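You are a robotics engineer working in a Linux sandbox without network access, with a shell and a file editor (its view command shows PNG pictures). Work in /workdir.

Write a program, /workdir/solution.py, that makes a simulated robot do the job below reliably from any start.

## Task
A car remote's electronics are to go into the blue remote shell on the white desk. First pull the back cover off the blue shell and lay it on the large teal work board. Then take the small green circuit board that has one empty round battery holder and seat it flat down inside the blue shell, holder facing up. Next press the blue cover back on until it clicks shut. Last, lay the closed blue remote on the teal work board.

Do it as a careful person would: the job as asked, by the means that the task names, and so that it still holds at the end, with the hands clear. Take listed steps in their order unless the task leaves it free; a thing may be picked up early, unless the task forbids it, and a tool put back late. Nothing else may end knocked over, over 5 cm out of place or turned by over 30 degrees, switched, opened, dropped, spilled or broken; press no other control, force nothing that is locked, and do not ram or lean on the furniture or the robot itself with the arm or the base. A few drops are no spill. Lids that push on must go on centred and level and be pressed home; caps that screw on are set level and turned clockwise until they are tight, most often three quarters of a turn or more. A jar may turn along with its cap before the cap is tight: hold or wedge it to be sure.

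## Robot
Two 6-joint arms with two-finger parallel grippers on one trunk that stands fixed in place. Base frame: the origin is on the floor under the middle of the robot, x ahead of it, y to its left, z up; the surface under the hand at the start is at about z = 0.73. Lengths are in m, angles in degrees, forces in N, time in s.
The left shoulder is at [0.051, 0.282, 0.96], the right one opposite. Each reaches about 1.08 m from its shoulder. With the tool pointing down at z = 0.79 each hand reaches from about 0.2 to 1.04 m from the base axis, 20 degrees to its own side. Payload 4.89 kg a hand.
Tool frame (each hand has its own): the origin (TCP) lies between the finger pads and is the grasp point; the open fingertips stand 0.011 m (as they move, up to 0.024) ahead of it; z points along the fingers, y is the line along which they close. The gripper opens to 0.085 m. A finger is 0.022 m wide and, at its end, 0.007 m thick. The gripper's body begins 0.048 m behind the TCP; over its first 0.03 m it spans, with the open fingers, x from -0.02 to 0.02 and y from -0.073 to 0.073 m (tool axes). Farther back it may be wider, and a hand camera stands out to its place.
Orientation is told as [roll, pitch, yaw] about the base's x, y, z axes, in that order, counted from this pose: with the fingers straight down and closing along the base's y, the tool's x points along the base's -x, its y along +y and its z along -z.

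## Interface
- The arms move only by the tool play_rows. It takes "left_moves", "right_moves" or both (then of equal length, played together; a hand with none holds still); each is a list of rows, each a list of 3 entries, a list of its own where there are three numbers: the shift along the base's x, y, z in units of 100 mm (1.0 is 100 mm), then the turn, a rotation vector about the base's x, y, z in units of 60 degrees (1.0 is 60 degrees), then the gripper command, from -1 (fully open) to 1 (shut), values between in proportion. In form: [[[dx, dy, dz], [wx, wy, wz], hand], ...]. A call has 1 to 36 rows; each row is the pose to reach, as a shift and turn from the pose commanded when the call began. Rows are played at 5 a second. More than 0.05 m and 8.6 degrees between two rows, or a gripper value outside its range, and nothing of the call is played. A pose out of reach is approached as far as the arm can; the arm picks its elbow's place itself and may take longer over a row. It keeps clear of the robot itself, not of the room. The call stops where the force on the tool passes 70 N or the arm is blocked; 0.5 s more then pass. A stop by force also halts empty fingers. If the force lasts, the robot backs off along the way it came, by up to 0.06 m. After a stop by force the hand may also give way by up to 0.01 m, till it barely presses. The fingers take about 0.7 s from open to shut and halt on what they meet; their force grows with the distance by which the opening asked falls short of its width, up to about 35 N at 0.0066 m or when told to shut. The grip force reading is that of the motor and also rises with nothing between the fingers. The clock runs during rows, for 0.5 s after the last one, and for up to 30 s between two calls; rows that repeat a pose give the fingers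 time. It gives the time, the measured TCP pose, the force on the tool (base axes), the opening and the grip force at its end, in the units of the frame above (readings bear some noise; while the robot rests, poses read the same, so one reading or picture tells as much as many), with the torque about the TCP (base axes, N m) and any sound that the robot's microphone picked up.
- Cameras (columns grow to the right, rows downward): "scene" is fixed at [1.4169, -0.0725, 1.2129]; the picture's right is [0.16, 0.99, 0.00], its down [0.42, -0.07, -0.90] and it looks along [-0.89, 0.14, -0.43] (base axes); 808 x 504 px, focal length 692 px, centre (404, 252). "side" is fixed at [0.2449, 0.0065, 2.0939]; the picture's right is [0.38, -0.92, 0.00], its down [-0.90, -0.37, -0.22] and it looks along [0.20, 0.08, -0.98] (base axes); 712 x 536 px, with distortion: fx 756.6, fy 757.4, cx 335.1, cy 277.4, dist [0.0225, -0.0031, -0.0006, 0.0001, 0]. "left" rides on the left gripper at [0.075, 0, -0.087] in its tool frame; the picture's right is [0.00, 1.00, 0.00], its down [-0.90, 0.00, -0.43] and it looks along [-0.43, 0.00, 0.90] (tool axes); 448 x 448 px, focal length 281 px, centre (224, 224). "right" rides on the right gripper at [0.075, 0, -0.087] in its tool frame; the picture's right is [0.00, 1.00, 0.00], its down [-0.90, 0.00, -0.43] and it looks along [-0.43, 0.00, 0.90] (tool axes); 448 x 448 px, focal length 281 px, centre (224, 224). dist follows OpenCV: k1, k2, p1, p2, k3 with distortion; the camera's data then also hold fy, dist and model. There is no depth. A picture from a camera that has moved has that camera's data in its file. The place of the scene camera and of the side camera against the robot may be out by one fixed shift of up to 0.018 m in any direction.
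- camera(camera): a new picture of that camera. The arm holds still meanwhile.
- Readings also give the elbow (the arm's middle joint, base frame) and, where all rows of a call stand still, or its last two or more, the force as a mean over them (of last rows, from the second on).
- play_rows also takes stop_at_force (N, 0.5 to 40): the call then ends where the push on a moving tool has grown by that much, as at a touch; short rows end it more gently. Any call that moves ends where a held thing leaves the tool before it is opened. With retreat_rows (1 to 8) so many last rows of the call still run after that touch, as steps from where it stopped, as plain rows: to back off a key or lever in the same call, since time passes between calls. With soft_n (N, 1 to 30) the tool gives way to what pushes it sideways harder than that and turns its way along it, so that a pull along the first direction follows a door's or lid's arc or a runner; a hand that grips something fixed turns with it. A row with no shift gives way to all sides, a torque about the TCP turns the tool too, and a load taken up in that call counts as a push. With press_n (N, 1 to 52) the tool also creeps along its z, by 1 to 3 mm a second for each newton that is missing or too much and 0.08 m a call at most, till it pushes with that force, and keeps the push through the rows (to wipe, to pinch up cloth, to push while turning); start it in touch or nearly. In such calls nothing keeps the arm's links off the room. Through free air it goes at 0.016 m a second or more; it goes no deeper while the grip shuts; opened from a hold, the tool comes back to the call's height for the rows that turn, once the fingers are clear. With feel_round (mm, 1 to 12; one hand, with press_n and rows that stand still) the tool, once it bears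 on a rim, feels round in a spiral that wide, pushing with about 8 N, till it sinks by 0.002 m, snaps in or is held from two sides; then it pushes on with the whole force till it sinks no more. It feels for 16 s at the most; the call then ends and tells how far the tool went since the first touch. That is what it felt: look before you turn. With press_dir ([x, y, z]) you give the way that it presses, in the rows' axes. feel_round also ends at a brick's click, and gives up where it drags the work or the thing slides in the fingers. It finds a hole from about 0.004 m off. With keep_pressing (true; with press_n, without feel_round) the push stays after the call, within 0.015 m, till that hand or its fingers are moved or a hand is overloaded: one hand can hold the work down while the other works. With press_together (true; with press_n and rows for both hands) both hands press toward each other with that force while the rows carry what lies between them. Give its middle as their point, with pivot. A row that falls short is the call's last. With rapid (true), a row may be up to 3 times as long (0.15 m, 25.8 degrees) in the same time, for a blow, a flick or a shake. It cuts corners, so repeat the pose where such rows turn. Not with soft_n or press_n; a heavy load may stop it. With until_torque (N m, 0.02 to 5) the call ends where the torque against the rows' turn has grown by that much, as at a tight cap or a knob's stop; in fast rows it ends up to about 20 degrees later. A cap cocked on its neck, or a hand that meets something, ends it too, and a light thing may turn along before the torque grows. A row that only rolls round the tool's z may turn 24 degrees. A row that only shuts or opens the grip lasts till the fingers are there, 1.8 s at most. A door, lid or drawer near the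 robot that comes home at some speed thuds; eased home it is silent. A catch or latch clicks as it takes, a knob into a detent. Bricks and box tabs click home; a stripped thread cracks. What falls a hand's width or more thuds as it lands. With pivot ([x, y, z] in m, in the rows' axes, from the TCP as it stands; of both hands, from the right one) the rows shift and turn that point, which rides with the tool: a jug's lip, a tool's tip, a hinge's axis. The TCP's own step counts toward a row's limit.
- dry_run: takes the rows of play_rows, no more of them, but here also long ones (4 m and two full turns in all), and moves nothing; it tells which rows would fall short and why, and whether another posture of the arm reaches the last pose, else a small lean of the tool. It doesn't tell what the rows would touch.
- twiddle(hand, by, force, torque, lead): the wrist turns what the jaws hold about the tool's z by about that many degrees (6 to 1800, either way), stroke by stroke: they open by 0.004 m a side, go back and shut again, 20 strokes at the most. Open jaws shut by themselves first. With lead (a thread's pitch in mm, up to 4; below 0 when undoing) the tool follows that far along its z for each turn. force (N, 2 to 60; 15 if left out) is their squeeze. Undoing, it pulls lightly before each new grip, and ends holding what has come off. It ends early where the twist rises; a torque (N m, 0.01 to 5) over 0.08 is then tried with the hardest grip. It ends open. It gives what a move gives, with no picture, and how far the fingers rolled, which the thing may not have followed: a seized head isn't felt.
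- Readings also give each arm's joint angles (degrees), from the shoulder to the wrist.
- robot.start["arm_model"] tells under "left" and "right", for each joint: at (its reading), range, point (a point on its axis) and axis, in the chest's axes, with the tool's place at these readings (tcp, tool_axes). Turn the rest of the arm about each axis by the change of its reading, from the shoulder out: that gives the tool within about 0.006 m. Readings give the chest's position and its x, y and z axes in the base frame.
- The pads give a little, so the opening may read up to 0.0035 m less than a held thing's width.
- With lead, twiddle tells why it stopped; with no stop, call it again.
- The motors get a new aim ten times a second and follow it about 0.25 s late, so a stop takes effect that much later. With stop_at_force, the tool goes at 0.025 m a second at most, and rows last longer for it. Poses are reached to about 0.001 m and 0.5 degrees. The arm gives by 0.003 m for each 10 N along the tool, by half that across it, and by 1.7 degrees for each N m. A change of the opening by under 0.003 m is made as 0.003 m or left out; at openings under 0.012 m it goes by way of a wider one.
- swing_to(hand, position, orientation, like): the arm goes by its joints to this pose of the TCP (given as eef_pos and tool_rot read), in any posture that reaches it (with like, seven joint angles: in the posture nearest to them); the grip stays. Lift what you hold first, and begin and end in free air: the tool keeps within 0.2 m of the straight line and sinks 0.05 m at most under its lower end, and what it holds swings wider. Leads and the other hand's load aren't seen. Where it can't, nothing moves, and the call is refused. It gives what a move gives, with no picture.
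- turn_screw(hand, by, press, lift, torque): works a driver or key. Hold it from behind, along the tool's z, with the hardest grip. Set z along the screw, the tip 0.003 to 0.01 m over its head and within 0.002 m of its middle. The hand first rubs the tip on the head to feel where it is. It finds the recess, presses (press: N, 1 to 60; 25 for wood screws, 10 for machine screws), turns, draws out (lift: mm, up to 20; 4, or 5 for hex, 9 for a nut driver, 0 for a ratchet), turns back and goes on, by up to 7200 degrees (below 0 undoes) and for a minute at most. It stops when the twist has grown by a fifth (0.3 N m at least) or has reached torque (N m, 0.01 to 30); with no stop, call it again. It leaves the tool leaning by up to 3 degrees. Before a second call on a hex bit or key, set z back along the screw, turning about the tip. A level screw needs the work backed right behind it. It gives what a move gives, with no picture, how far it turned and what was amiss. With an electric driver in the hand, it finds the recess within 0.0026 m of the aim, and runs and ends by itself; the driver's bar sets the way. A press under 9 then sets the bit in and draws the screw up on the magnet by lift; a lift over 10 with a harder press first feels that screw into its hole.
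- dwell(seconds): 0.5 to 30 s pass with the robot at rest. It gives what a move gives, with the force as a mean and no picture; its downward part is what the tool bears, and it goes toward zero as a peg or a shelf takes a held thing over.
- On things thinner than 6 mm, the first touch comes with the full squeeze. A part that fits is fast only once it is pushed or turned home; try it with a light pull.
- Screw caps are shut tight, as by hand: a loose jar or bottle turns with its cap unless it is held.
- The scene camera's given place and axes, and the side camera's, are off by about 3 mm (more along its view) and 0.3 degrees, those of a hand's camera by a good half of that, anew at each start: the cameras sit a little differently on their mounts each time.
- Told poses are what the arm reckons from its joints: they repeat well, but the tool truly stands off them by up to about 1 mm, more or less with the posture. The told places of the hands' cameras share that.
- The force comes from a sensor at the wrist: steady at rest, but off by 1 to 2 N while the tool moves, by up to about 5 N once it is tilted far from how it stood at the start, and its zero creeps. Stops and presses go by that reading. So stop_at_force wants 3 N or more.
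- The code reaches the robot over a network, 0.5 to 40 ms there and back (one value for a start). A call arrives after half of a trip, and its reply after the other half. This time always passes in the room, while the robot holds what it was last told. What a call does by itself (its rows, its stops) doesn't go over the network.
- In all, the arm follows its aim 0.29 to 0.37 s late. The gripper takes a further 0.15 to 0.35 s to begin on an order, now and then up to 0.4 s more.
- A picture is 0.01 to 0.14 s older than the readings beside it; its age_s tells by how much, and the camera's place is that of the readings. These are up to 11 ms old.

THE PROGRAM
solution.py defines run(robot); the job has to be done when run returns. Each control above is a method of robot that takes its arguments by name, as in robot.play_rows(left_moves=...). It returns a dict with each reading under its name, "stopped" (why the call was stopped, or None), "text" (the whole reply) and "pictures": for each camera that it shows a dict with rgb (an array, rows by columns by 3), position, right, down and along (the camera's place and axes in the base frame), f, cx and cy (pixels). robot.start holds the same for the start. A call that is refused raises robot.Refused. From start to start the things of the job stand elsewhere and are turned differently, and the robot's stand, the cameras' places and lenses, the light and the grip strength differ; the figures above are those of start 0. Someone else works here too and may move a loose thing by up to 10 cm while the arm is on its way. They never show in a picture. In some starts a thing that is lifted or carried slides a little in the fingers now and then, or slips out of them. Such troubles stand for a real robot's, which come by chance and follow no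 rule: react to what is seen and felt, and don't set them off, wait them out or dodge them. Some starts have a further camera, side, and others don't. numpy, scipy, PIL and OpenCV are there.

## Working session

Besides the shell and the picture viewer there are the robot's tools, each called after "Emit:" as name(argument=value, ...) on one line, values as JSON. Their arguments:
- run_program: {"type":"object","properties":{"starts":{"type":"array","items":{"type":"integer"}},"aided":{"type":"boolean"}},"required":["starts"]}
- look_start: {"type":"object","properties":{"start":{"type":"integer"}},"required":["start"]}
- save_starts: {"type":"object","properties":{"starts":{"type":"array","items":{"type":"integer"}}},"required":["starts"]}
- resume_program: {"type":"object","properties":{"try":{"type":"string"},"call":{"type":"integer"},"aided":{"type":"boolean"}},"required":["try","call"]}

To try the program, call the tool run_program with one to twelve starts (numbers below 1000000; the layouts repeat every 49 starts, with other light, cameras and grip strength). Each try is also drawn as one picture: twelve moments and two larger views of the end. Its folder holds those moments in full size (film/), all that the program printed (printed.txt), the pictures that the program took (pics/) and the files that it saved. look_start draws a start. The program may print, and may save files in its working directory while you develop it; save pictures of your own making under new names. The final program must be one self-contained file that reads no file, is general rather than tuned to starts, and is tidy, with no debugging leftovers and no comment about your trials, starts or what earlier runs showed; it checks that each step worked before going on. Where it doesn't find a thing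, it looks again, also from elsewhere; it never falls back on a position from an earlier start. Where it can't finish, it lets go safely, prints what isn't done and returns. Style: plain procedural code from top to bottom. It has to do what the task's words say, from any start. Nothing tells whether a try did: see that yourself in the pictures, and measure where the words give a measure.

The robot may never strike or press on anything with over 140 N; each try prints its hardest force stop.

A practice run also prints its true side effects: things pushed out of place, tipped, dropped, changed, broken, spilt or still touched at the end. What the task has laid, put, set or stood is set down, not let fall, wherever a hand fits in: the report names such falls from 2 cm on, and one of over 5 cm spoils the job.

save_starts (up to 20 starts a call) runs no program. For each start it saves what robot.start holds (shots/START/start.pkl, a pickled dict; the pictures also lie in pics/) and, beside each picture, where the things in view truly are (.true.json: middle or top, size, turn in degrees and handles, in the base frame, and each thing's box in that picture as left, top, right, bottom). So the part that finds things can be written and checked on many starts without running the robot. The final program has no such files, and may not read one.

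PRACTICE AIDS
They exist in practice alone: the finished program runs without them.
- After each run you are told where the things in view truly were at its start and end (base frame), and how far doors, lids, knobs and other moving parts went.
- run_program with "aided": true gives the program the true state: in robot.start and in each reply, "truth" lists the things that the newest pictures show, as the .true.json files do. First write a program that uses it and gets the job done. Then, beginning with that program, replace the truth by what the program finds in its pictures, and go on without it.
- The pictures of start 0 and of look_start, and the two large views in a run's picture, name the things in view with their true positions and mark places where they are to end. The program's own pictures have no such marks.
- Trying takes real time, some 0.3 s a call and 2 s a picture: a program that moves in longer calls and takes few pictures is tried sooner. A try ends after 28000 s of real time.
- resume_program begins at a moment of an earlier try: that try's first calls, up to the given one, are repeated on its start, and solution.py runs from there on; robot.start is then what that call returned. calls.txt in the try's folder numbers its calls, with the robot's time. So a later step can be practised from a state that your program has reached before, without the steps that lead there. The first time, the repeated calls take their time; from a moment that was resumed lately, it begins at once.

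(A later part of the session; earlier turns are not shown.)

View /workdir/dev/m_right.png

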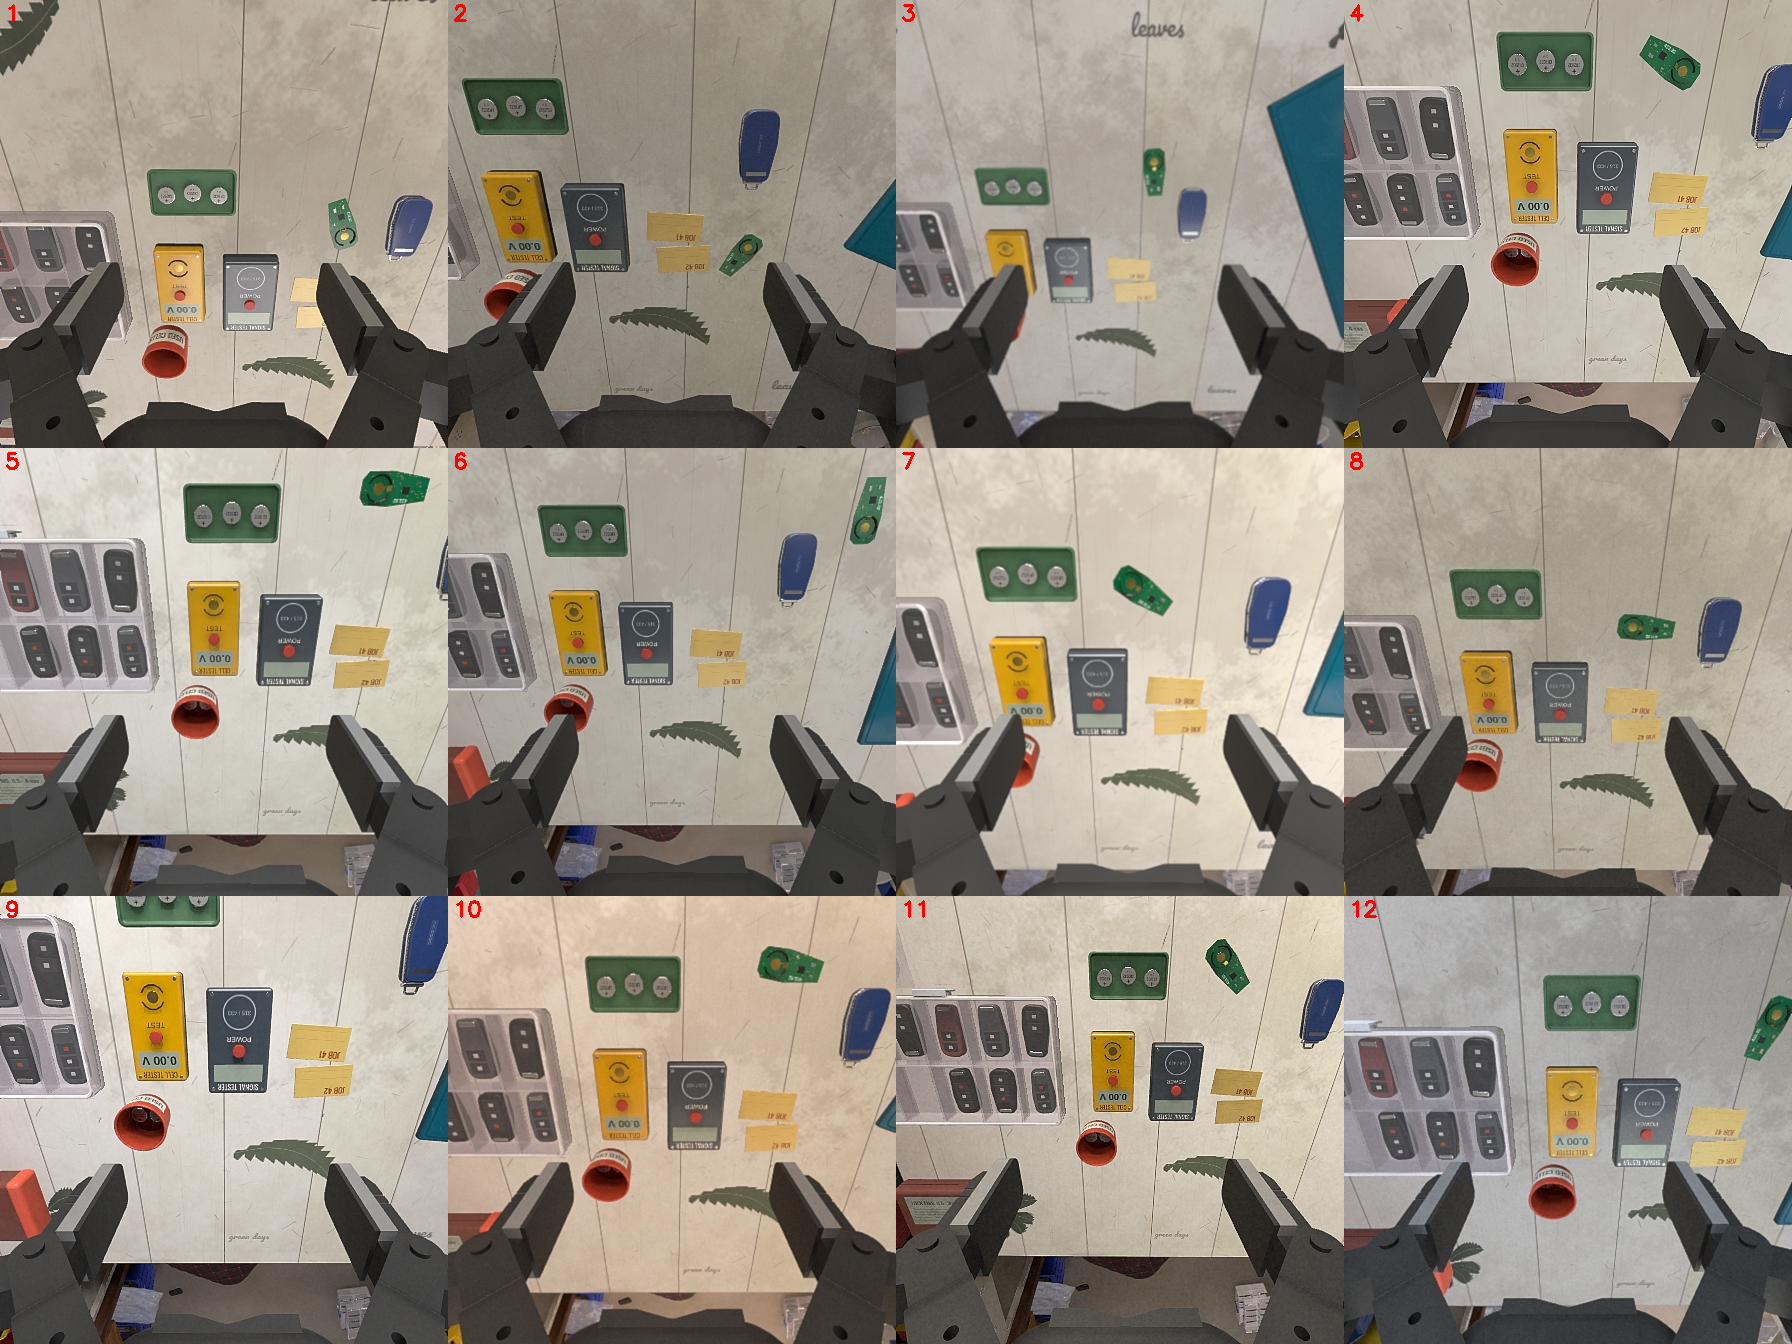

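View /workdir/dev/m_side.png

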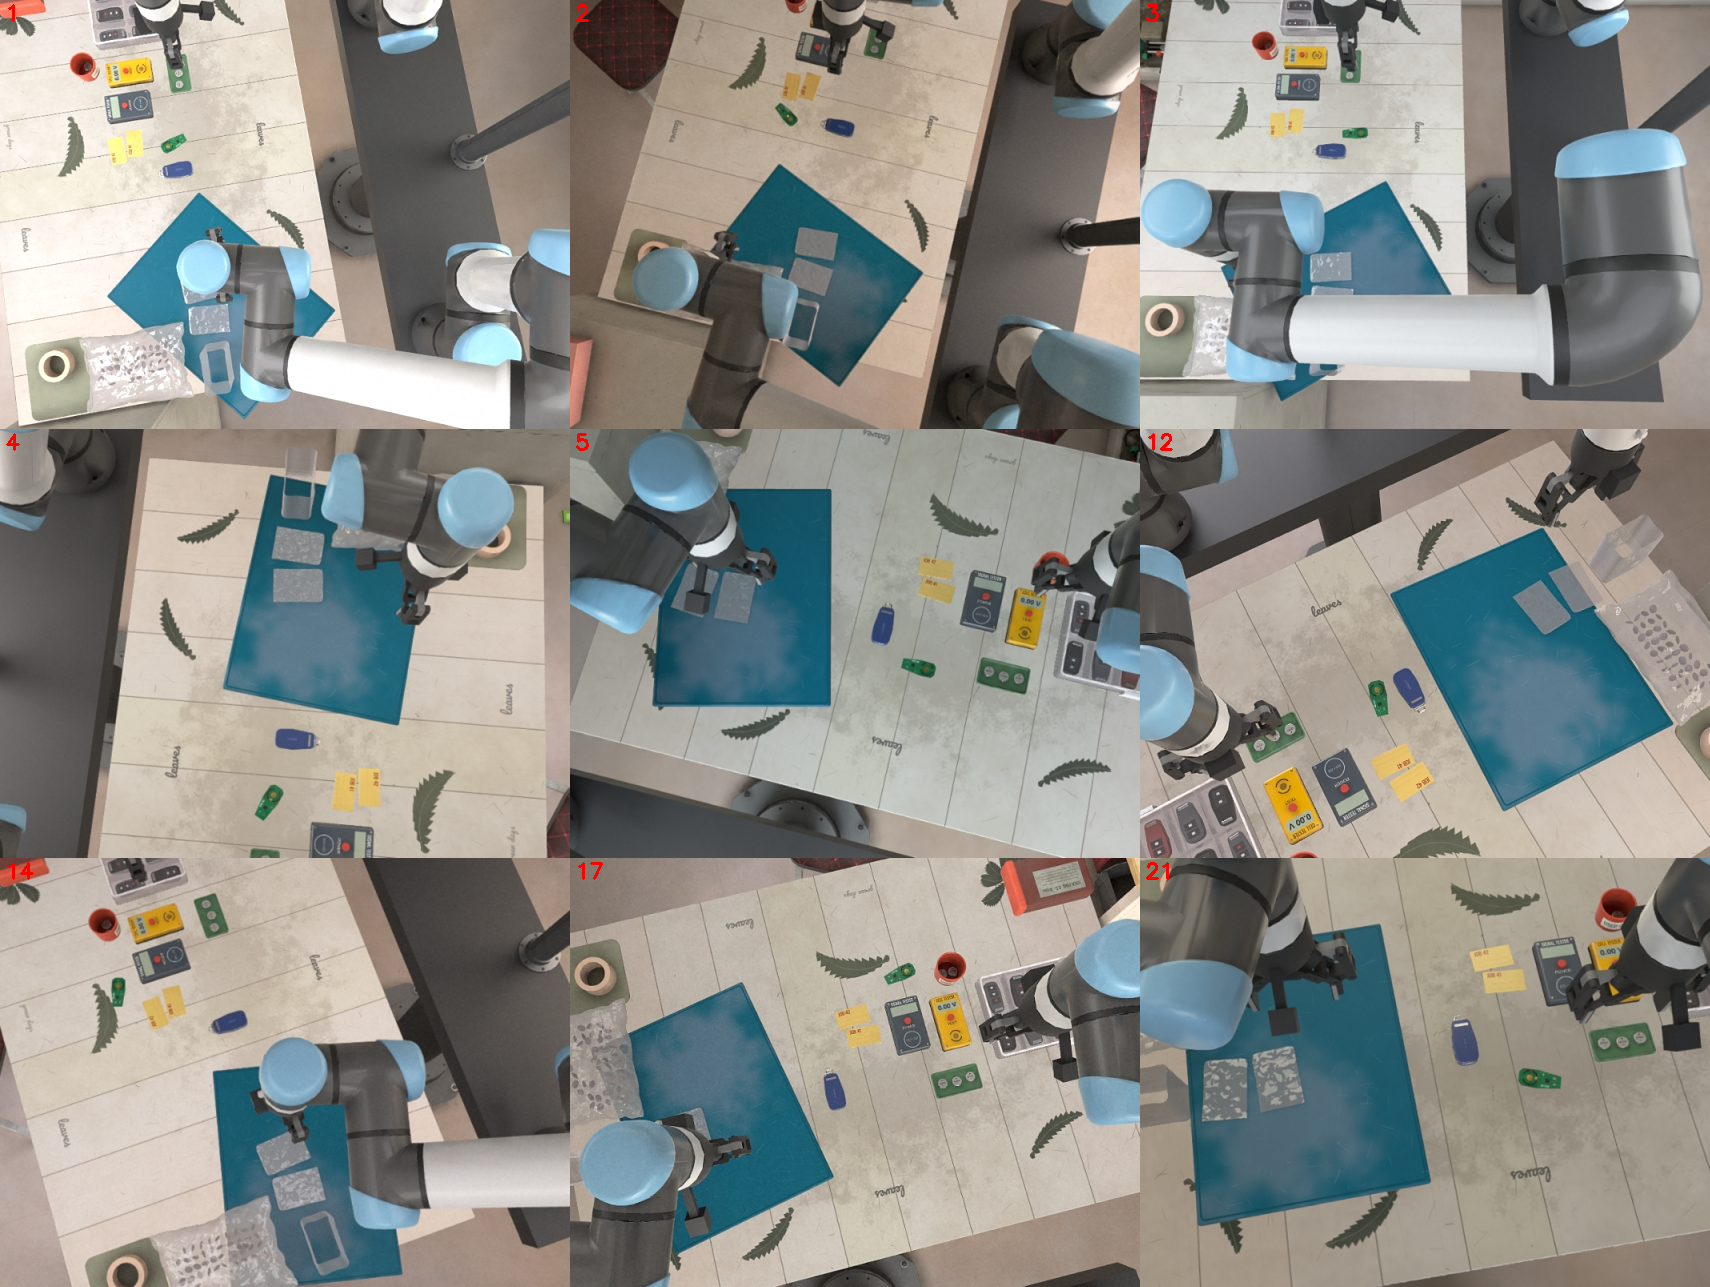

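```bash
cd /workdir; cat > dev/base.py <<'E'
import numpy as np, cv2, pickle
from scipy.spatial.transform import Rotation as Rot
DOWN = np.diag([-1.0, 1.0, -1.0])
S = {}
def rot(roll=0, pitch=0, yaw=0):
    return Rot.from_euler('xyz', [roll, pitch, yaw], degrees=True).as_matrix() @ DOWN
def pose(h):
    r = S['r']
    return np.array(r[h + '_eef_pos']), rot(*r[h + '_tool_rot'])
def init(robot):
    S['robot'] = robot; S['r'] = robot.start; S['n']=0
    S['grip'] = {h: g_of(robot.start[h+'_gripper_width']) if robot.start[h+'_finger_force']<5 else 1.0 for h in ('left','right')}
def g_of(w): return float(np.clip(1 - 2 * w / 0.085, -1, 1))
def show(tag=''):
    r=S['r']
    print(tag, 't=%.1f'%r['time_s'], 'stopped=',r['stopped'])
    for h in ('left','right'):
        print('   ',h, r[h+'_eef_pos'], r[h+'_tool_rot'], 'F',r[h+'_contact_force'],'T',r[h+'_ft_torque'],'w',r[h+'_gripper_width'],r[h+'_finger_force'])
    for l in r['text'].split('\n'):
        if not l.startswith(('left_','right_','chest','time_s')): print('    |',l)
def move(h, p=None, R=None, w=None, step=0.04, astep=8, hold=0, **kw):
    p0, R0 = pose(h)
    d = np.zeros(3) if p is None else np.array(p) - p0
    rv = np.zeros(3) if R is None else Rot.from_matrix(R @ R0.T).as_rotvec(degrees=True)
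    if w is not None: S['grip'][h] = g_of(w)
    n = int(max(1, np.ceil(np.linalg.norm(d) / step), np.ceil(np.linalg.norm(rv) / astep)))
    assert n + hold <= 36, n
    rows = [[(d * k / n * 10).tolist(), (rv * k / n / 60).tolist(), S['grip'][h]] for k in list(range(1, n + 1)) + [n] * hold]
    S['r'] = S['robot'].play_rows(**{h + '_moves': rows}, **kw)
    return S['r']
def snap(cam, name):
    r = S['robot'].camera(camera=cam)
    S['r']=r
    pic = r['pictures'][cam]
    pickle.dump({'pic':pic,'r':{k:v for k,v in r.items() if k!='pictures'}}, open(name + '.pkl', 'wb'))
    return pic
def truth(r, name):
    for t in r['truth']:
        if t['name']==name: return t
E
cat dev/base.py > solution.py; cat >> solution.py <<'E'
def run(robot):
    init(robot)
    print(robot.start['truth'])
    sh=np.array([0.58,-0.09,0.74]); pc=np.array([0.697,-0.081,0.732])
    move('right',[0.58,-0.09,0.85],rot(),hold=2); show(); print(S['r'].keys(), S['r']['pictures'].keys()); snap('right','a0')
    move('right',[0.58,-0.09,0.785],rot(),hold=2); show(); snap('right','a1')
    # camera straight down
    R=rot(0,25.5,0)
    cam=np.array([0.075,0,-0.087])
    move('right',sh+[0,0,0.14]-R@cam,R,hold=2); show(); snap('right','a2')
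    move('right',pc+[0,0,0.14]-R@cam,R,hold=2); show(); snap('right','a3')
    move('right',[0.58,-0.09,0.85],rot(),hold=2)
    for i,(yaw,pitch) in enumerate([(90,0),(90,-35),(0,-35),(-90,-30),(-150,0)]):
        R=rot(0,pitch,yaw)
        move('right',[0.58,-0.09,0.85],rot(0,0,yaw/2),hold=0)
        move('right',[0.58,-0.09,0.85],R,hold=0)
        move('right',sh+[0,0,0.03]-R[:,2]*0.01,R,hold=2); show(); snap('right','b%d'%i)
        move('right',[0.58,-0.09,0.85],R,hold=0)
        move('right',[0.58,-0.09,0.85],rot(0,0,yaw/2),hold=0)
E
```

```text
(no output)
```

Emit:
run_program(starts=[0], aided=true)

```text
start 0: the program crashed; ended at 2 s after 2 calls; force stops 0; side effects: none; picture: runs/004_start0/film.png
truly, at the start (base frame, m): new remote shell middle [0.587, -0.09, 0.735], turned -180.0 degrees; work board middle [0.619, 0.252, 0.736], turned -112.0 degrees; grey remote's circuit board middle [0.697, -0.081, 0.732], turned 37.0 degrees; blue remote's front shell top [0.58, -0.09, 0.736], turned -180.0 degrees; small plastic bag middle [0.563, 0.215, 0.744]; small plastic bag middle [0.558, 0.298, 0.744]; open plastic bag middle [0.55, 0.405, 0.789]; bag of spare parts middle [0.75, 0.378, 0.772]; signal tester button middle [0.686, -0.275, 0.755], slid to -0.0 (shut 0.0, open 0.002); coin cell middle [0.542, -0.315, 0.736], turned -90.0 degrees; signal tester middle [0.68, -0.275, 0.741], turned -90.0 degrees; coin cell middle [0.539, -0.345, 0.736], turned -90.0 degrees; cell tester button middle [0.671, -0.365, 0.755], slid to -0.0 (shut 0.0, open 0.002); cell tray middle [0.54, -0.345, 0.733], turned 90.0 degrees; plastic job tag middle [0.682, -0.18, 0.731], turned -94.0 degrees; remote back cover middle [0.58, -0.09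, 0.742], turned -180.0 degrees
truly, at the end (base frame, m): new remote shell middle [0.587, -0.09, 0.735], turned -180.0 degrees; work board middle [0.619, 0.252, 0.736], turned -112.0 degrees; grey remote's circuit board middle [0.697, -0.081, 0.732], turned 37.0 degrees; blue remote's front shell top [0.58, -0.09, 0.736], turned -180.0 degrees; remote back cover middle [0.58, -0.09, 0.742], turned -180.0 degrees; plastic job tag middle [0.682, -0.18, 0.731], turned -94.0 degrees; plastic job tag middle [0.729, -0.168, 0.731], turned -87.0 degrees; small plastic bag middle [0.563, 0.215, 0.744]; small plastic bag middle [0.558, 0.298, 0.744]; signal tester button middle [0.686, -0.275, 0.755], slid to -0.0 (shut 0.0, open 0.002); open plastic bag middle [0.55, 0.405, 0.789]; signal tester middle [0.68, -0.275, 0.741], turned -90.0 degrees; coin cell middle [0.542, -0.315, 0.736], turned -90.0 degrees; bag of spare parts middle [0.75, 0.378, 0.772]; coin cell middle [0.539, -0.345, 0.736], turned -90.0 degrees; cell tray middle [0.54, -0.345, 0.733], turned 90.0 degrees
truly, parts that move: signal tester button slides from 0 (shut) to 2 (open) mm: -0 at the start, -0 to -0 on the way, -0 at the end; cell tester button slides from 0 (shut) to 2 (open) mm: -0 at the start, -0 to -0 on the way, -0 at the end
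: [0.0, 0.002]}, {'name': 'coin cell', 'centre': [0.542, -0.315, 0.736], 'size': [0.02, 0.02, 0.003], 'yaw': -90.0, 'tilt': 0, 'foot_top_z': [0.734, 0.737]}, {'name': 'signal tester', 'centre': [0.68, -0.275, 0.741], 'size': [0.07, 0.115, 0.022], 'yaw': -90.0, 'tilt': 0, 'foot_top_z': [0.73, 0.752]}, {'name': 'coin cell', 'centre': [0.539, -0.345, 0.736], 'size': [0.02, 0.02, 0.003], 'yaw': -90.0, 'tilt': 0, 'foot_top_z': [0.734, 0.737]}, {'name': 'cell tester button', 'centre': [0.671, -0.365, 0.755], 'moves': 'slides', 'axis': [0.0, 0.0, -1.0], 'now': -0.0, 'shut_open': [0.0, 0.002]}, {'name': 'cell tray', 'centre': [0.54, -0.345, 0.733], 'size': [0.1, 0.055, 0.007], 'yaw': 90.0, 'tilt': 0, 'foot_top_z': [0.73, 0.737]}, {'name': 'plastic job tag', 'centre': [0.682, -0.18, 0.731], 'size': [0.07, 0.04, 0.002], 'yaw': -94.0, 'tilt': 0, 'foot_top_z': [0.73, 0.732]}, {'name': 'remote back cover', 'centre': [0.58, -0.09, 0.742], 'size': [0.076, 0.04, 0.007], 'yaw': -180.0, 'tilt': 0, 'foot_top_z': [0.739, 0.746]}]
 t=2.2 stopped= None
    left [0.5901, 0.2527, 0.9599] [-0.1, -0.1, 0.1] F [0.0, -0.1, -0.3] T [0.01, 0.01, 0.01] w 0.0853 0.1
    right [0.5799, -0.09, 0.85] [0.0, 0.0, 0.0] F [0.6, -0.1, -0.2] T [0.01, 0.06, 0.01] w 0.0853 0.1
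    | right joints allow a turn about the tool's z of: [150.0, -190.0]
dict_keys(['stopped', 'text', 'time_s', 'left_eef_pos', 'left_tool_rot', 'left_contact_force', 'left_mean force', 'left_ft_torque', 'left_gripper_width', 'left_finger_force', 'left_joint angles', 'left_elbow', 'right_eef_pos', 'right_tool_rot', 'right_contact_force', 'right_mean force', 'right_ft_torque', 'right_gripper_width', 'right_finger_force', 'right_joint angles', 'right_elbow', "right joints allow a turn about the tool's z of", 'chest position', 'chest axes', 'truth', 'pictures']) dict_keys([])
Traceback (most recent call last):
  File "solution.py", line 45, in run
    move('right',[0.58,-0.09,0.785],rot(),hold=2); show(); snap('right','a1')
    ~~~~^^^^^^^^^^^^^^^^^^^^^^^^^^^^^^^^^^^^^^^^^
  File "solution.py", line 22, in move
    p0, R0 = pose(h)
             ~~~~^^^
  File "solution.py", line 9, in pose
    return np.array(r[h + '_eef_pos']), rot(*r[h + '_tool_rot'])
                    ~^^^^^^^^^^^^^^^^
KeyError: 'right_eef_pos'
```

```bash
cd /workdir; sed -i "s/^    S\['r'\]=r$//; s/for k,v in r.items() if k!='pictures'}}/for k,v in S['r'].items() if k!='pictures'},'truth':r.get('truth')}/" dev/base.py solution.py; sed -i "s/print(robot.start\['truth'\])/pass/" solution.py; ls runs/004_start0 runs/004_start0/*; cat runs/004_start0/calls.txt
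```

```text
runs/004_start0/a0.pkl
runs/004_start0/calls.txt
runs/004_start0/film.png
runs/004_start0/printed.txt
runs/004_start0/solution.py

runs/004_start0:
a0.pkl
calls.txt
film
film.png
pics
printed.txt
solution.py

runs/004_start0/film:
00_0s.png
01_0s.png
02_0s.png
03_0s.png
04_0s.png
05_0s.png
06_2s.png
07_2s.png
08_2s.png
09_2s.png
10_2s.png
11_2s.png

runs/004_start0/pics:
000_left.json
000_left.png
000_right.json
000_right.png
000_scene.json
000_scene.png
000_side.json
000_side.png
002_right.json
002_right.png
1 2.2 s play_rows
2 2.2 s camera
```

Emit:
run_program(starts=[0], aided=true)

```text
start 0: the program ran to its end; ended at 49 s after 39 calls; force stops 0; side effects: none; picture: runs/005_start0/film.png
truly, at the start (base frame, m): new remote shell middle [0.587, -0.09, 0.735], turned -180.0 degrees; work board middle [0.619, 0.252, 0.736], turned -112.0 degrees; grey remote's circuit board middle [0.697, -0.081, 0.732], turned 37.0 degrees; blue remote's front shell top [0.58, -0.09, 0.736], turned -180.0 degrees; small plastic bag middle [0.563, 0.215, 0.744]; small plastic bag middle [0.558, 0.298, 0.744]; open plastic bag middle [0.55, 0.405, 0.789]; bag of spare parts middle [0.75, 0.378, 0.772]; signal tester button middle [0.686, -0.275, 0.755], slid to -0.0 (shut 0.0, open 0.002); coin cell middle [0.542, -0.315, 0.736], turned -90.0 degrees; signal tester middle [0.68, -0.275, 0.741], turned -90.0 degrees; coin cell middle [0.539, -0.345, 0.736], turned -90.0 degrees; cell tester button middle [0.671, -0.365, 0.755], slid to -0.0 (shut 0.0, open 0.002); cell tray middle [0.54, -0.345, 0.733], turned 90.0 degrees; plastic job tag middle [0.682, -0.18, 0.731], turned -94.0 degrees; remote back cover middle [0.58, -0.09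, 0.742], turned -180.0 degrees
truly, at the end (base frame, m): new remote shell middle [0.587, -0.09, 0.735], turned -180.0 degrees; work board middle [0.619, 0.252, 0.736], turned -112.0 degrees; grey remote's circuit board middle [0.697, -0.081, 0.732], turned 37.0 degrees; blue remote's front shell top [0.58, -0.09, 0.736], turned -180.0 degrees; remote back cover middle [0.58, -0.09, 0.742], turned -180.0 degrees; plastic job tag middle [0.682, -0.18, 0.731], turned -94.0 degrees; plastic job tag middle [0.729, -0.168, 0.731], turned -87.0 degrees; small plastic bag middle [0.563, 0.215, 0.744]; small plastic bag middle [0.558, 0.298, 0.744]; signal tester button middle [0.686, -0.275, 0.755], slid to -0.0 (shut 0.0, open 0.002); open plastic bag middle [0.55, 0.405, 0.789]; signal tester middle [0.68, -0.275, 0.741], turned -90.0 degrees; coin cell middle [0.542, -0.315, 0.736], turned -90.0 degrees; bag of spare parts middle [0.75, 0.378, 0.772]; coin cell middle [0.539, -0.345, 0.736], turned -90.0 degrees; cell tray middle [0.54, -0.345, 0.733], turned 90.0 degrees
truly, parts that move: signal tester button slides from 0 (shut) to 2 (open) mm: -0 at the start, -0 to -0 on the way, -0 at the end; cell tester button slides from 0 (shut) to 2 (open) mm: -0 at the start, -0 to -0 on the way, -0 at the end; grey remote cell clip slides from 0 (shut) to 3 (open) mm: -0 at the start, -0 to -0 on the way, -0 at the end
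sition', 'chest axes', 'truth', 'pictures']) dict_keys([])
 t=3.6 stopped= None
    left [0.5901, 0.2527, 0.9599] [-0.1, -0.1, 0.1] F [-0.1, -0.6, -0.4] T [0.08, 0.0, 0.0] w 0.0853 0.1
    right [0.5799, -0.0897, 0.7851] [0.0, 0.0, 0.0] F [0.4, 0.1, 0.7] T [-0.01, 0.06, 0.04] w 0.0853 0.1
    | right joints allow a turn about the tool's z of: [150.0, -190.0]
 t=5.4 stopped= None
    left [0.5902, 0.2527, 0.9599] [-0.1, -0.1, 0.1] F [-0.2, 0.1, 0.1] T [-0.02, -0.02, 0.01] w 0.0853 0.0
    right [0.6096, -0.0908, 0.7698] [0.0, 25.4, 0.0] F [0.4, 1.0, -0.6] T [-0.19, 0.11, 0.11] w 0.0853 0.0
    | right joints allow a turn about the tool's z of: [160.0, -190.0]
 t=7.0 stopped= None
    left [0.5902, 0.2528, 0.9599] [-0.1, -0.1, 0.1] F [-0.2, 0.5, -0.5] T [-0.08, -0.02, 0.01] w 0.0853 0.1
    right [0.7277, -0.0807, 0.7603] [-0.1, 25.5, 0.0] F [-0.2, 1.2, 0.2] T [-0.18, -0.02, 0.14] w 0.0853 0.1
    | right joints allow a turn about the tool's z of: [160.0, -180.0]
 t=13.9 stopped= None
    left [0.5901, 0.2528, 0.96] [-0.1, -0.1, 0.1] F [-0.1, 0.4, 0.6] T [-0.07, 0.0, 0.01] w 0.0853 0.1
    right [0.5803, -0.0893, 0.7801] [0.2, 0.2, 90.2] F [0.3, 0.2, 0.9] T [-0.04, 0.04, 0.03] w 0.0853 0.1
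    | right joints allow a turn about the tool's z of: [240.0, -100.0]
 t=21.1 stopped= None
    left [0.5901, 0.2527, 0.9599] [-0.1, -0.1, 0.1] F [0.3, -0.4, -0.5] T [0.05, 0.03, 0.01] w 0.0853 0.0
    right [0.5797, -0.0961, 0.7785] [0.4, -34.8, 89.8] F [0.6, -0.9, 1.7] T [-0.09, 0.1, 0.05] w 0.0853 0.1
    | right joints allow a turn about the tool's z of: [250.0, -90.0]
 t=29.1 stopped= None
    left [0.5901, 0.2527, 0.9599] [-0.1, -0.1, 0.1] F [-0.7, 0.7, 0.0] T [-0.11, -0.1, 0.01] w 0.0853 0.2
    right [0.5749, -0.0895, 0.7788] [0.1, -35.2, 0.0] F [0.4, -0.2, 1.3] T [0.06, 0.11, 0.0] w 0.0853 0.0
    | right joints allow a turn about the tool's z of: [150.0, -190.0]
 t=36.8 stopped= None
    left [0.5901, 0.2527, 0.9599] [-0.1, -0.1, 0.1] F [-0.5, 0.7, 0.1] T [-0.1, -0.07, 0.01] w 0.0853 0.1
    right [0.58, -0.085, 0.7781] [-0.2, -30.0, -89.8] F [0.8, 1.7, 0.0] T [-0.18, 0.07, 0.01] w 0.0853 0.1
    | right joints allow a turn about the tool's z of: [50.0, -290.0]
 t=45.1 stopped= None
    left [0.5901, 0.2528, 0.9599] [-0.1, -0.1, 0.1] F [-0.6, -0.1, 0.3] T [0.02, -0.1, 0.02] w 0.0853 0.1
    right [0.5803, -0.09, 0.7794] [-0.1, 0.2, -149.8] F [0.0, 0.4, -0.2] T [-0.05, -0.02, 0.04] w 0.0853 0.1
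    | right joints allow a turn about the tool's z of: [0.0, -340.0]
```

```bash
cd /workdir; cat > dev/pm.py <<'E'
import pickle, numpy as np, cv2, sys
# pm.py out ncol scale x0,y0,x1,y1 files...
out=sys.argv[1]; nc=int(sys.argv[2]); sc=float(sys.argv[3]); b=[int(a) for a in sys.argv[4].split(',')]
ims=[]
for f in sys.argv[5:]:
    im=pickle.load(open(f,'rb'))['pic']['rgb'] if f.endswith('pkl') else cv2.imread(f)[...,::-1]
    im=np.ascontiguousarray(im[b[1]:b[3],b[0]:b[2]])
    im=cv2.resize(im,None,fx=sc,fy=sc,interpolation=cv2.INTER_CUBIC if sc>1 else cv2.INTER_AREA)
    cv2.putText(im,f.replace('runs/','').replace('/pics','')[-32:],(5,15),0,0.5,(255,0,0),1)
    ims.append(im)
h=max(i.shape[0] for i in ims); w=max(i.shape[1] for i in ims)
nr=(len(ims)+nc-1)//nc
M=np.zeros((nr*h,nc*w,3),np.uint8)
for k,i in enumerate(ims): M[k//nc*h:k//nc*h+i.shape[0],k%nc*w:k%nc*w+i.shape[1]]=i
cv2.imwrite(out,M[...,::-1])
E
python3 dev/pm.py dev/v.png 3 2 74,60,374,360 runs/005_start0/{a1,a2,a3,b0,b1,b2}.pkl;python3 dev/pm.py dev/v2.png 2 2.5 74,60,374,360 runs/005_start0/{b3,b4}.pkl
```

```text
(no output)
```

View /workdir/dev/v.png

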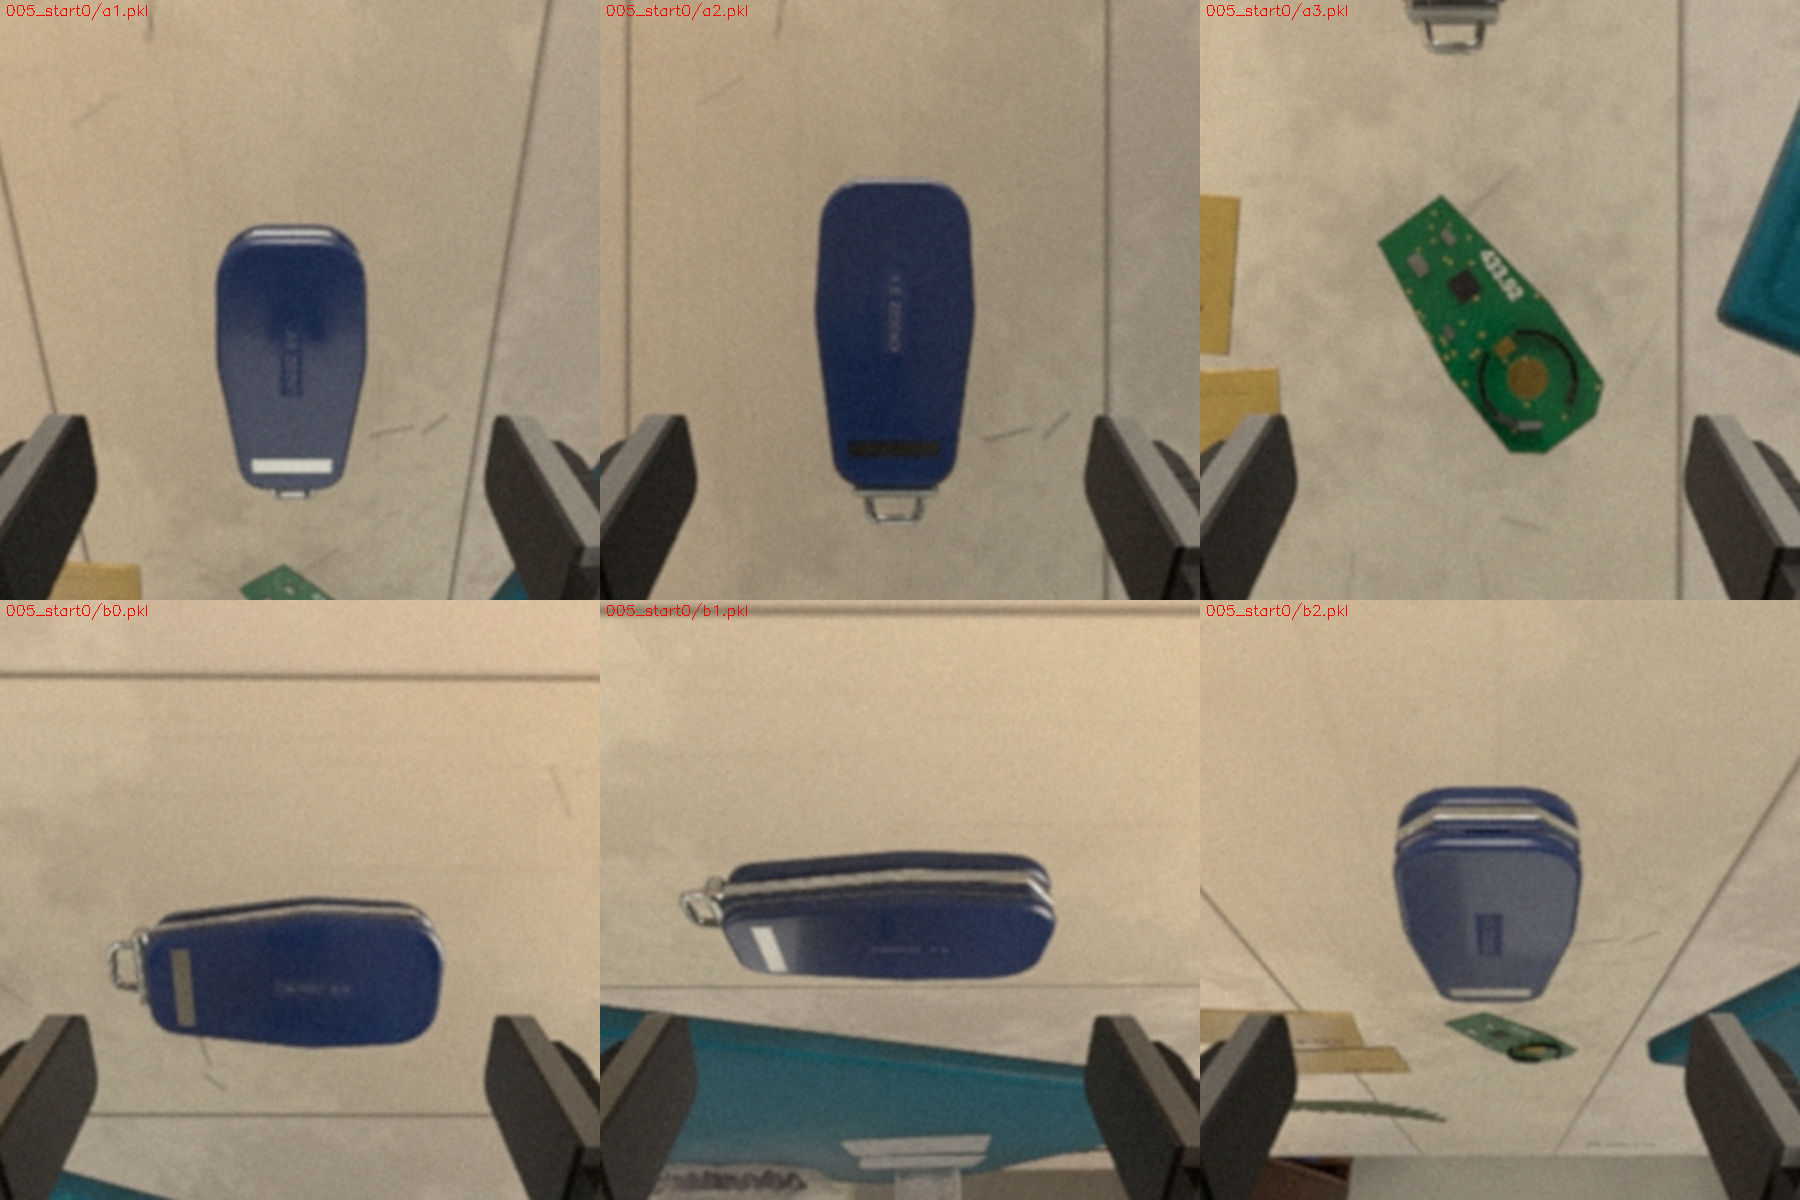

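View /workdir/dev/v2.png

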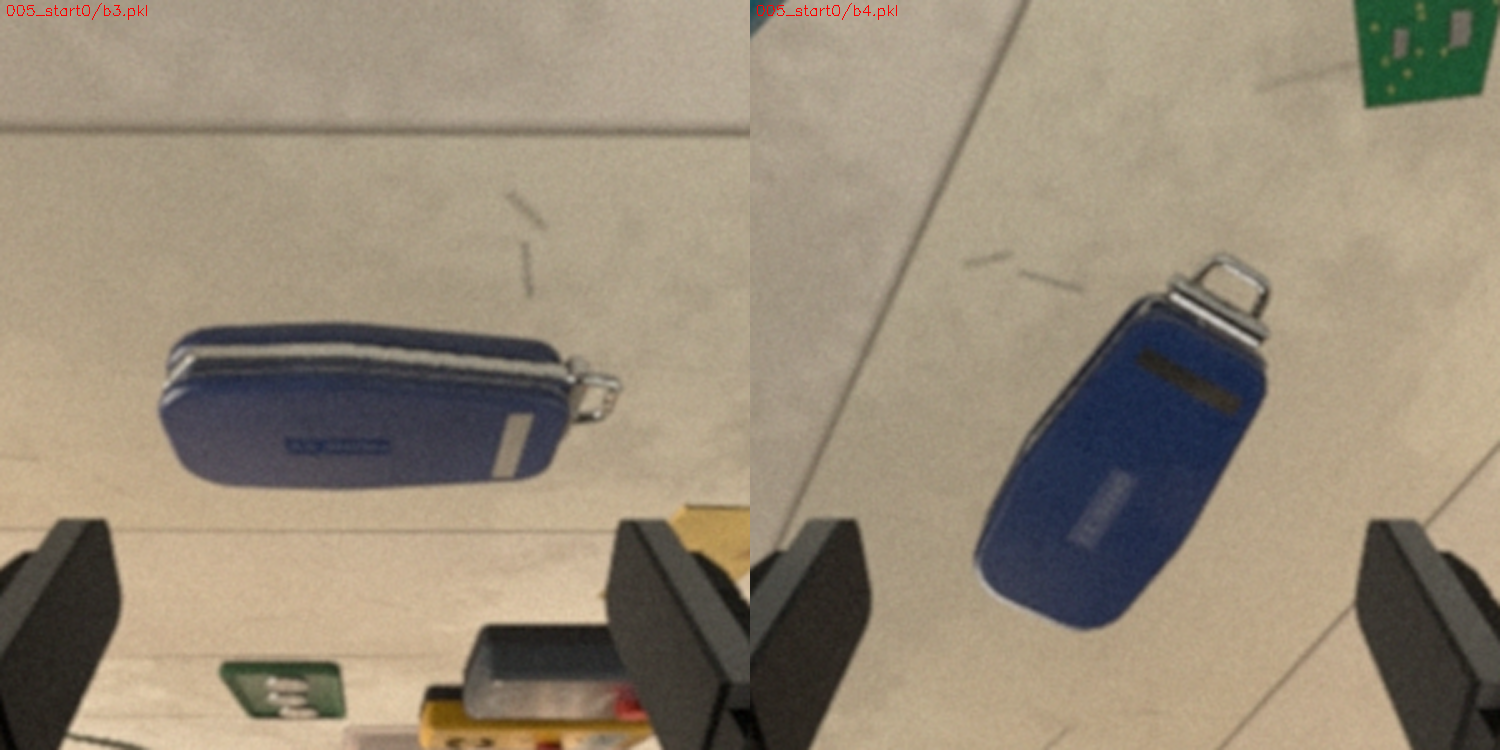

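```bash
cd /workdir; cat dev/base.py > solution.py; cat >> solution.py <<'E'
def brief(tag,h='right'):
    r=S['r']; print(tag, r[h+'_eef_pos'], 'F',r.get(h+'_mean force',r[h+'_contact_force']),'w',r[h+'_gripper_width'],r[h+'_finger_force'],r['stopped'], [l for l in r['text'].split('\n') if not l.startswith(('left','right','chest','time_s'))])
def run(robot):
    init(robot)
    move('right',[0.47,-0.15,0.80],rot(),hold=2)
    for w in (0.085,0.06,0.05,0.04,0.032,0.02,0.0):
        move('right',[0.47,-0.15,0.762],rot(),w=w,hold=5)
        move('right',[0.47,-0.15,0.735],rot(),step=0.001,stop_at_force=3); brief('table %g'%w)
        S['r']=robot.dwell(seconds=0.5); brief('   dwell')
    move('right',[0.47,-0.15,0.80],rot(),hold=2)
    # heights with closed fingers
    for x in (0.58,0.637):
        move('right',[x,-0.09,0.785],rot(),hold=2)
        move('right',[x,-0.09,0.75],rot(),step=0.001,stop_at_force=3); brief('top %g'%x)
        S['r']=robot.dwell(seconds=0.5); brief('   dwell')
        move('right',[x,-0.09,0.785],rot(),hold=2)
    move('right',[0.572,-0.09,0.785],rot(),w=0.05,hold=4)
    for z in (0.753,0.756,0.759,0.762,0.764):
        move('right',[0.572,-0.09,z],rot(),w=0.05,hold=4)
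        move('right',[0.572,-0.09,z],rot(),w=0.0,hold=6); brief('grip %g'%z)
    move('right',[0.572,-0.09,0.762],rot(),w=0.05,hold=4)
    move('right',[0.572,-0.09,0.762],rot(),w=0.0,hold=6)
    snap('right','g0')
    move('right',[0.572,-0.09,0.775],rot(),step=0.002,hold=3); brief('lift')
    snap('right','g1'); snap('scene','g2')
    print(truth(S['r'],'new remote shell'),truth(S['r'],'remote back cover'))
    move('right',[0.572,-0.09,0.762],rot(),step=0.002,hold=3); brief('down')
    move('right',w=0.05,hold=4)
E
```

```text
(no output)
```

Emit:
run_program(starts=[0], aided=true)

```text
start 0: the program ran to its end; ended at 95 s after 50 calls; force stops 0; side effects: none; picture: runs/006_start0/film.png
truly, at the start (base frame, m): new remote shell middle [0.587, -0.09, 0.735], turned -180.0 degrees; work board middle [0.619, 0.252, 0.736], turned -112.0 degrees; grey remote's circuit board middle [0.697, -0.081, 0.732], turned 37.0 degrees; blue remote's front shell top [0.58, -0.09, 0.736], turned -180.0 degrees; small plastic bag middle [0.563, 0.215, 0.744]; small plastic bag middle [0.558, 0.298, 0.744]; open plastic bag middle [0.55, 0.405, 0.789]; bag of spare parts middle [0.75, 0.378, 0.772]; signal tester button middle [0.686, -0.275, 0.755], slid to -0.0 (shut 0.0, open 0.002); coin cell middle [0.542, -0.315, 0.736], turned -90.0 degrees; signal tester middle [0.68, -0.275, 0.741], turned -90.0 degrees; coin cell middle [0.539, -0.345, 0.736], turned -90.0 degrees; cell tester button middle [0.671, -0.365, 0.755], slid to -0.0 (shut 0.0, open 0.002); cell tray middle [0.54, -0.345, 0.733], turned 90.0 degrees; plastic job tag middle [0.682, -0.18, 0.731], turned -94.0 degrees; remote back cover middle [0.58, -0.09, 0.742],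 turned -180.0 degrees
truly, at the end (base frame, m): new remote shell middle [0.588, -0.091, 0.735], turned 179.0 degrees; work board middle [0.619, 0.252, 0.736], turned -112.0 degrees; grey remote's circuit board middle [0.697, -0.081, 0.732], turned 37.0 degrees; blue remote's front shell top [0.581, -0.091, 0.736], turned 179.0 degrees; remote back cover middle [0.581, -0.091, 0.742], turned 179.0 degrees; plastic job tag middle [0.682, -0.18, 0.731], turned -94.0 degrees; plastic job tag middle [0.729, -0.168, 0.731], turned -87.0 degrees; signal tester middle [0.68, -0.275, 0.741], turned -90.0 degrees; signal tester button middle [0.686, -0.275, 0.755], slid to -0.0 (shut 0.0, open 0.002); small plastic bag middle [0.563, 0.215, 0.744]; small plastic bag middle [0.558, 0.298, 0.744]; coin cell middle [0.542, -0.315, 0.736], turned -90.0 degrees; open plastic bag middle [0.55, 0.405, 0.789]; coin cell middle [0.539, -0.345, 0.736], turned -90.0 degrees; cell tray middle [0.54, -0.345, 0.733], turned 90.0 degrees; bag of spare parts middle [0.75, 0.378, 0.772]
truly, parts that move: signal tester button slides from 0 (shut) to 2 (open) mm: -0 at the start, -0 to -0 on the way, -0 at the end; cell tester button slides from 0 (shut) to 2 (open) mm: -0 at the start, -0 to -0 on the way, -0 at the end; grey remote cell clip slides from 0 (shut) to 3 (open) mm: -0 at the start, -0 to -0 on the way, -0 at the end
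ool got ["stopped in row 10 (right hand): the force on the tool changed by as much as was asked; the commanded pose now lies on the row's line, as far along as the tool got"]
   dwell [0.4699, -0.1501, 0.7541] F [-0.33, 0.06, 0.57] w 0.0205 0.1 None []
table 0 [0.4702, -0.1503, 0.7539] F [0.1, 0.8, 0.1] w 0.0 26.0 stopped in row 10 (right hand): the force on the tool changed by as much as was asked; the commanded pose now lies on the row's line, as far along as the tool got ["stopped in row 10 (right hand): the force on the tool changed by as much as was asked; the commanded pose now lies on the row's line, as far along as the tool got"]
   dwell [0.4702, -0.1503, 0.7539] F [0.08, 0.67, 0.4] w 0.0 26.3 None []
top 0.58 [0.5805, -0.0901, 0.7694] F [1.0, 0.6, 1.6] w 0.0 24.6 stopped in row 19 (right hand): the force on the tool changed by as much as was asked; the commanded pose now lies on the row's line, as far along as the tool got ["stopped in row 19 (right hand): the force on the tool changed by as much as was asked; the commanded pose now lies on the row's line, as far along as the tool got"]
   dwell [0.5805, -0.0901, 0.7695] F [1.22, 0.22, 1.75] w 0.0 24.7 None []
top 0.637 [0.6374, -0.0902, 0.758] F [0.2, 0.0, 1.6] w 0.0 24.9 stopped in row 30 (right hand): the force on the tool changed by as much as was asked; the commanded pose now lies on the row's line, as far along as the tool got ["stopped in row 30 (right hand): the force on the tool changed by as much as was asked; the commanded pose now lies on the row's line, as far along as the tool got"]
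   dwell [0.6374, -0.0902, 0.7582] F [0.1, 0.48, 1.74] w 0.0 24.3 None []
grip 0.753 [0.5725, -0.0899, 0.7532] F [-0.04, -0.3, 0.73] w 0.0396 34.1 None []
grip 0.756 [0.5723, -0.0902, 0.7563] F [0.54, 0.55, 0.16] w 0.0396 34.3 None []
grip 0.759 [0.5718, -0.0898, 0.7586] F [-0.15, 0.69, 0.58] w 0.0396 34.3 None []
grip 0.762 [0.5715, -0.0897, 0.762] F [-0.15, -0.08, 0.0] w 0.0396 34.9 None []
grip 0.764 [0.5718, -0.0908, 0.7641] F [0.19, 0.91, 0.5] w 0.0396 35.1 None []
lift [0.5722, -0.0906, 0.7748] F [0.03, 0.81, -0.02] w 0.0396 35.1 None []
{'name': 'new remote shell', 'centre': [0.588, -0.091, 0.748], 'size': [0.09, 0.04, 0.008], 'yaw': 180.0, 'tilt': 1, 'foot_top_z': [0.743, 0.753]} {'name': 'remote back cover', 'centre': [0.581, -0.091, 0.756], 'size': [0.076, 0.04, 0.007], 'yaw': 180.0, 'tilt': 1, 'foot_top_z': [0.752, 0.76]}
down [0.5722, -0.09, 0.7627] F [0.18, 0.22, 0.04] w 0.0396 34.3 None []
```

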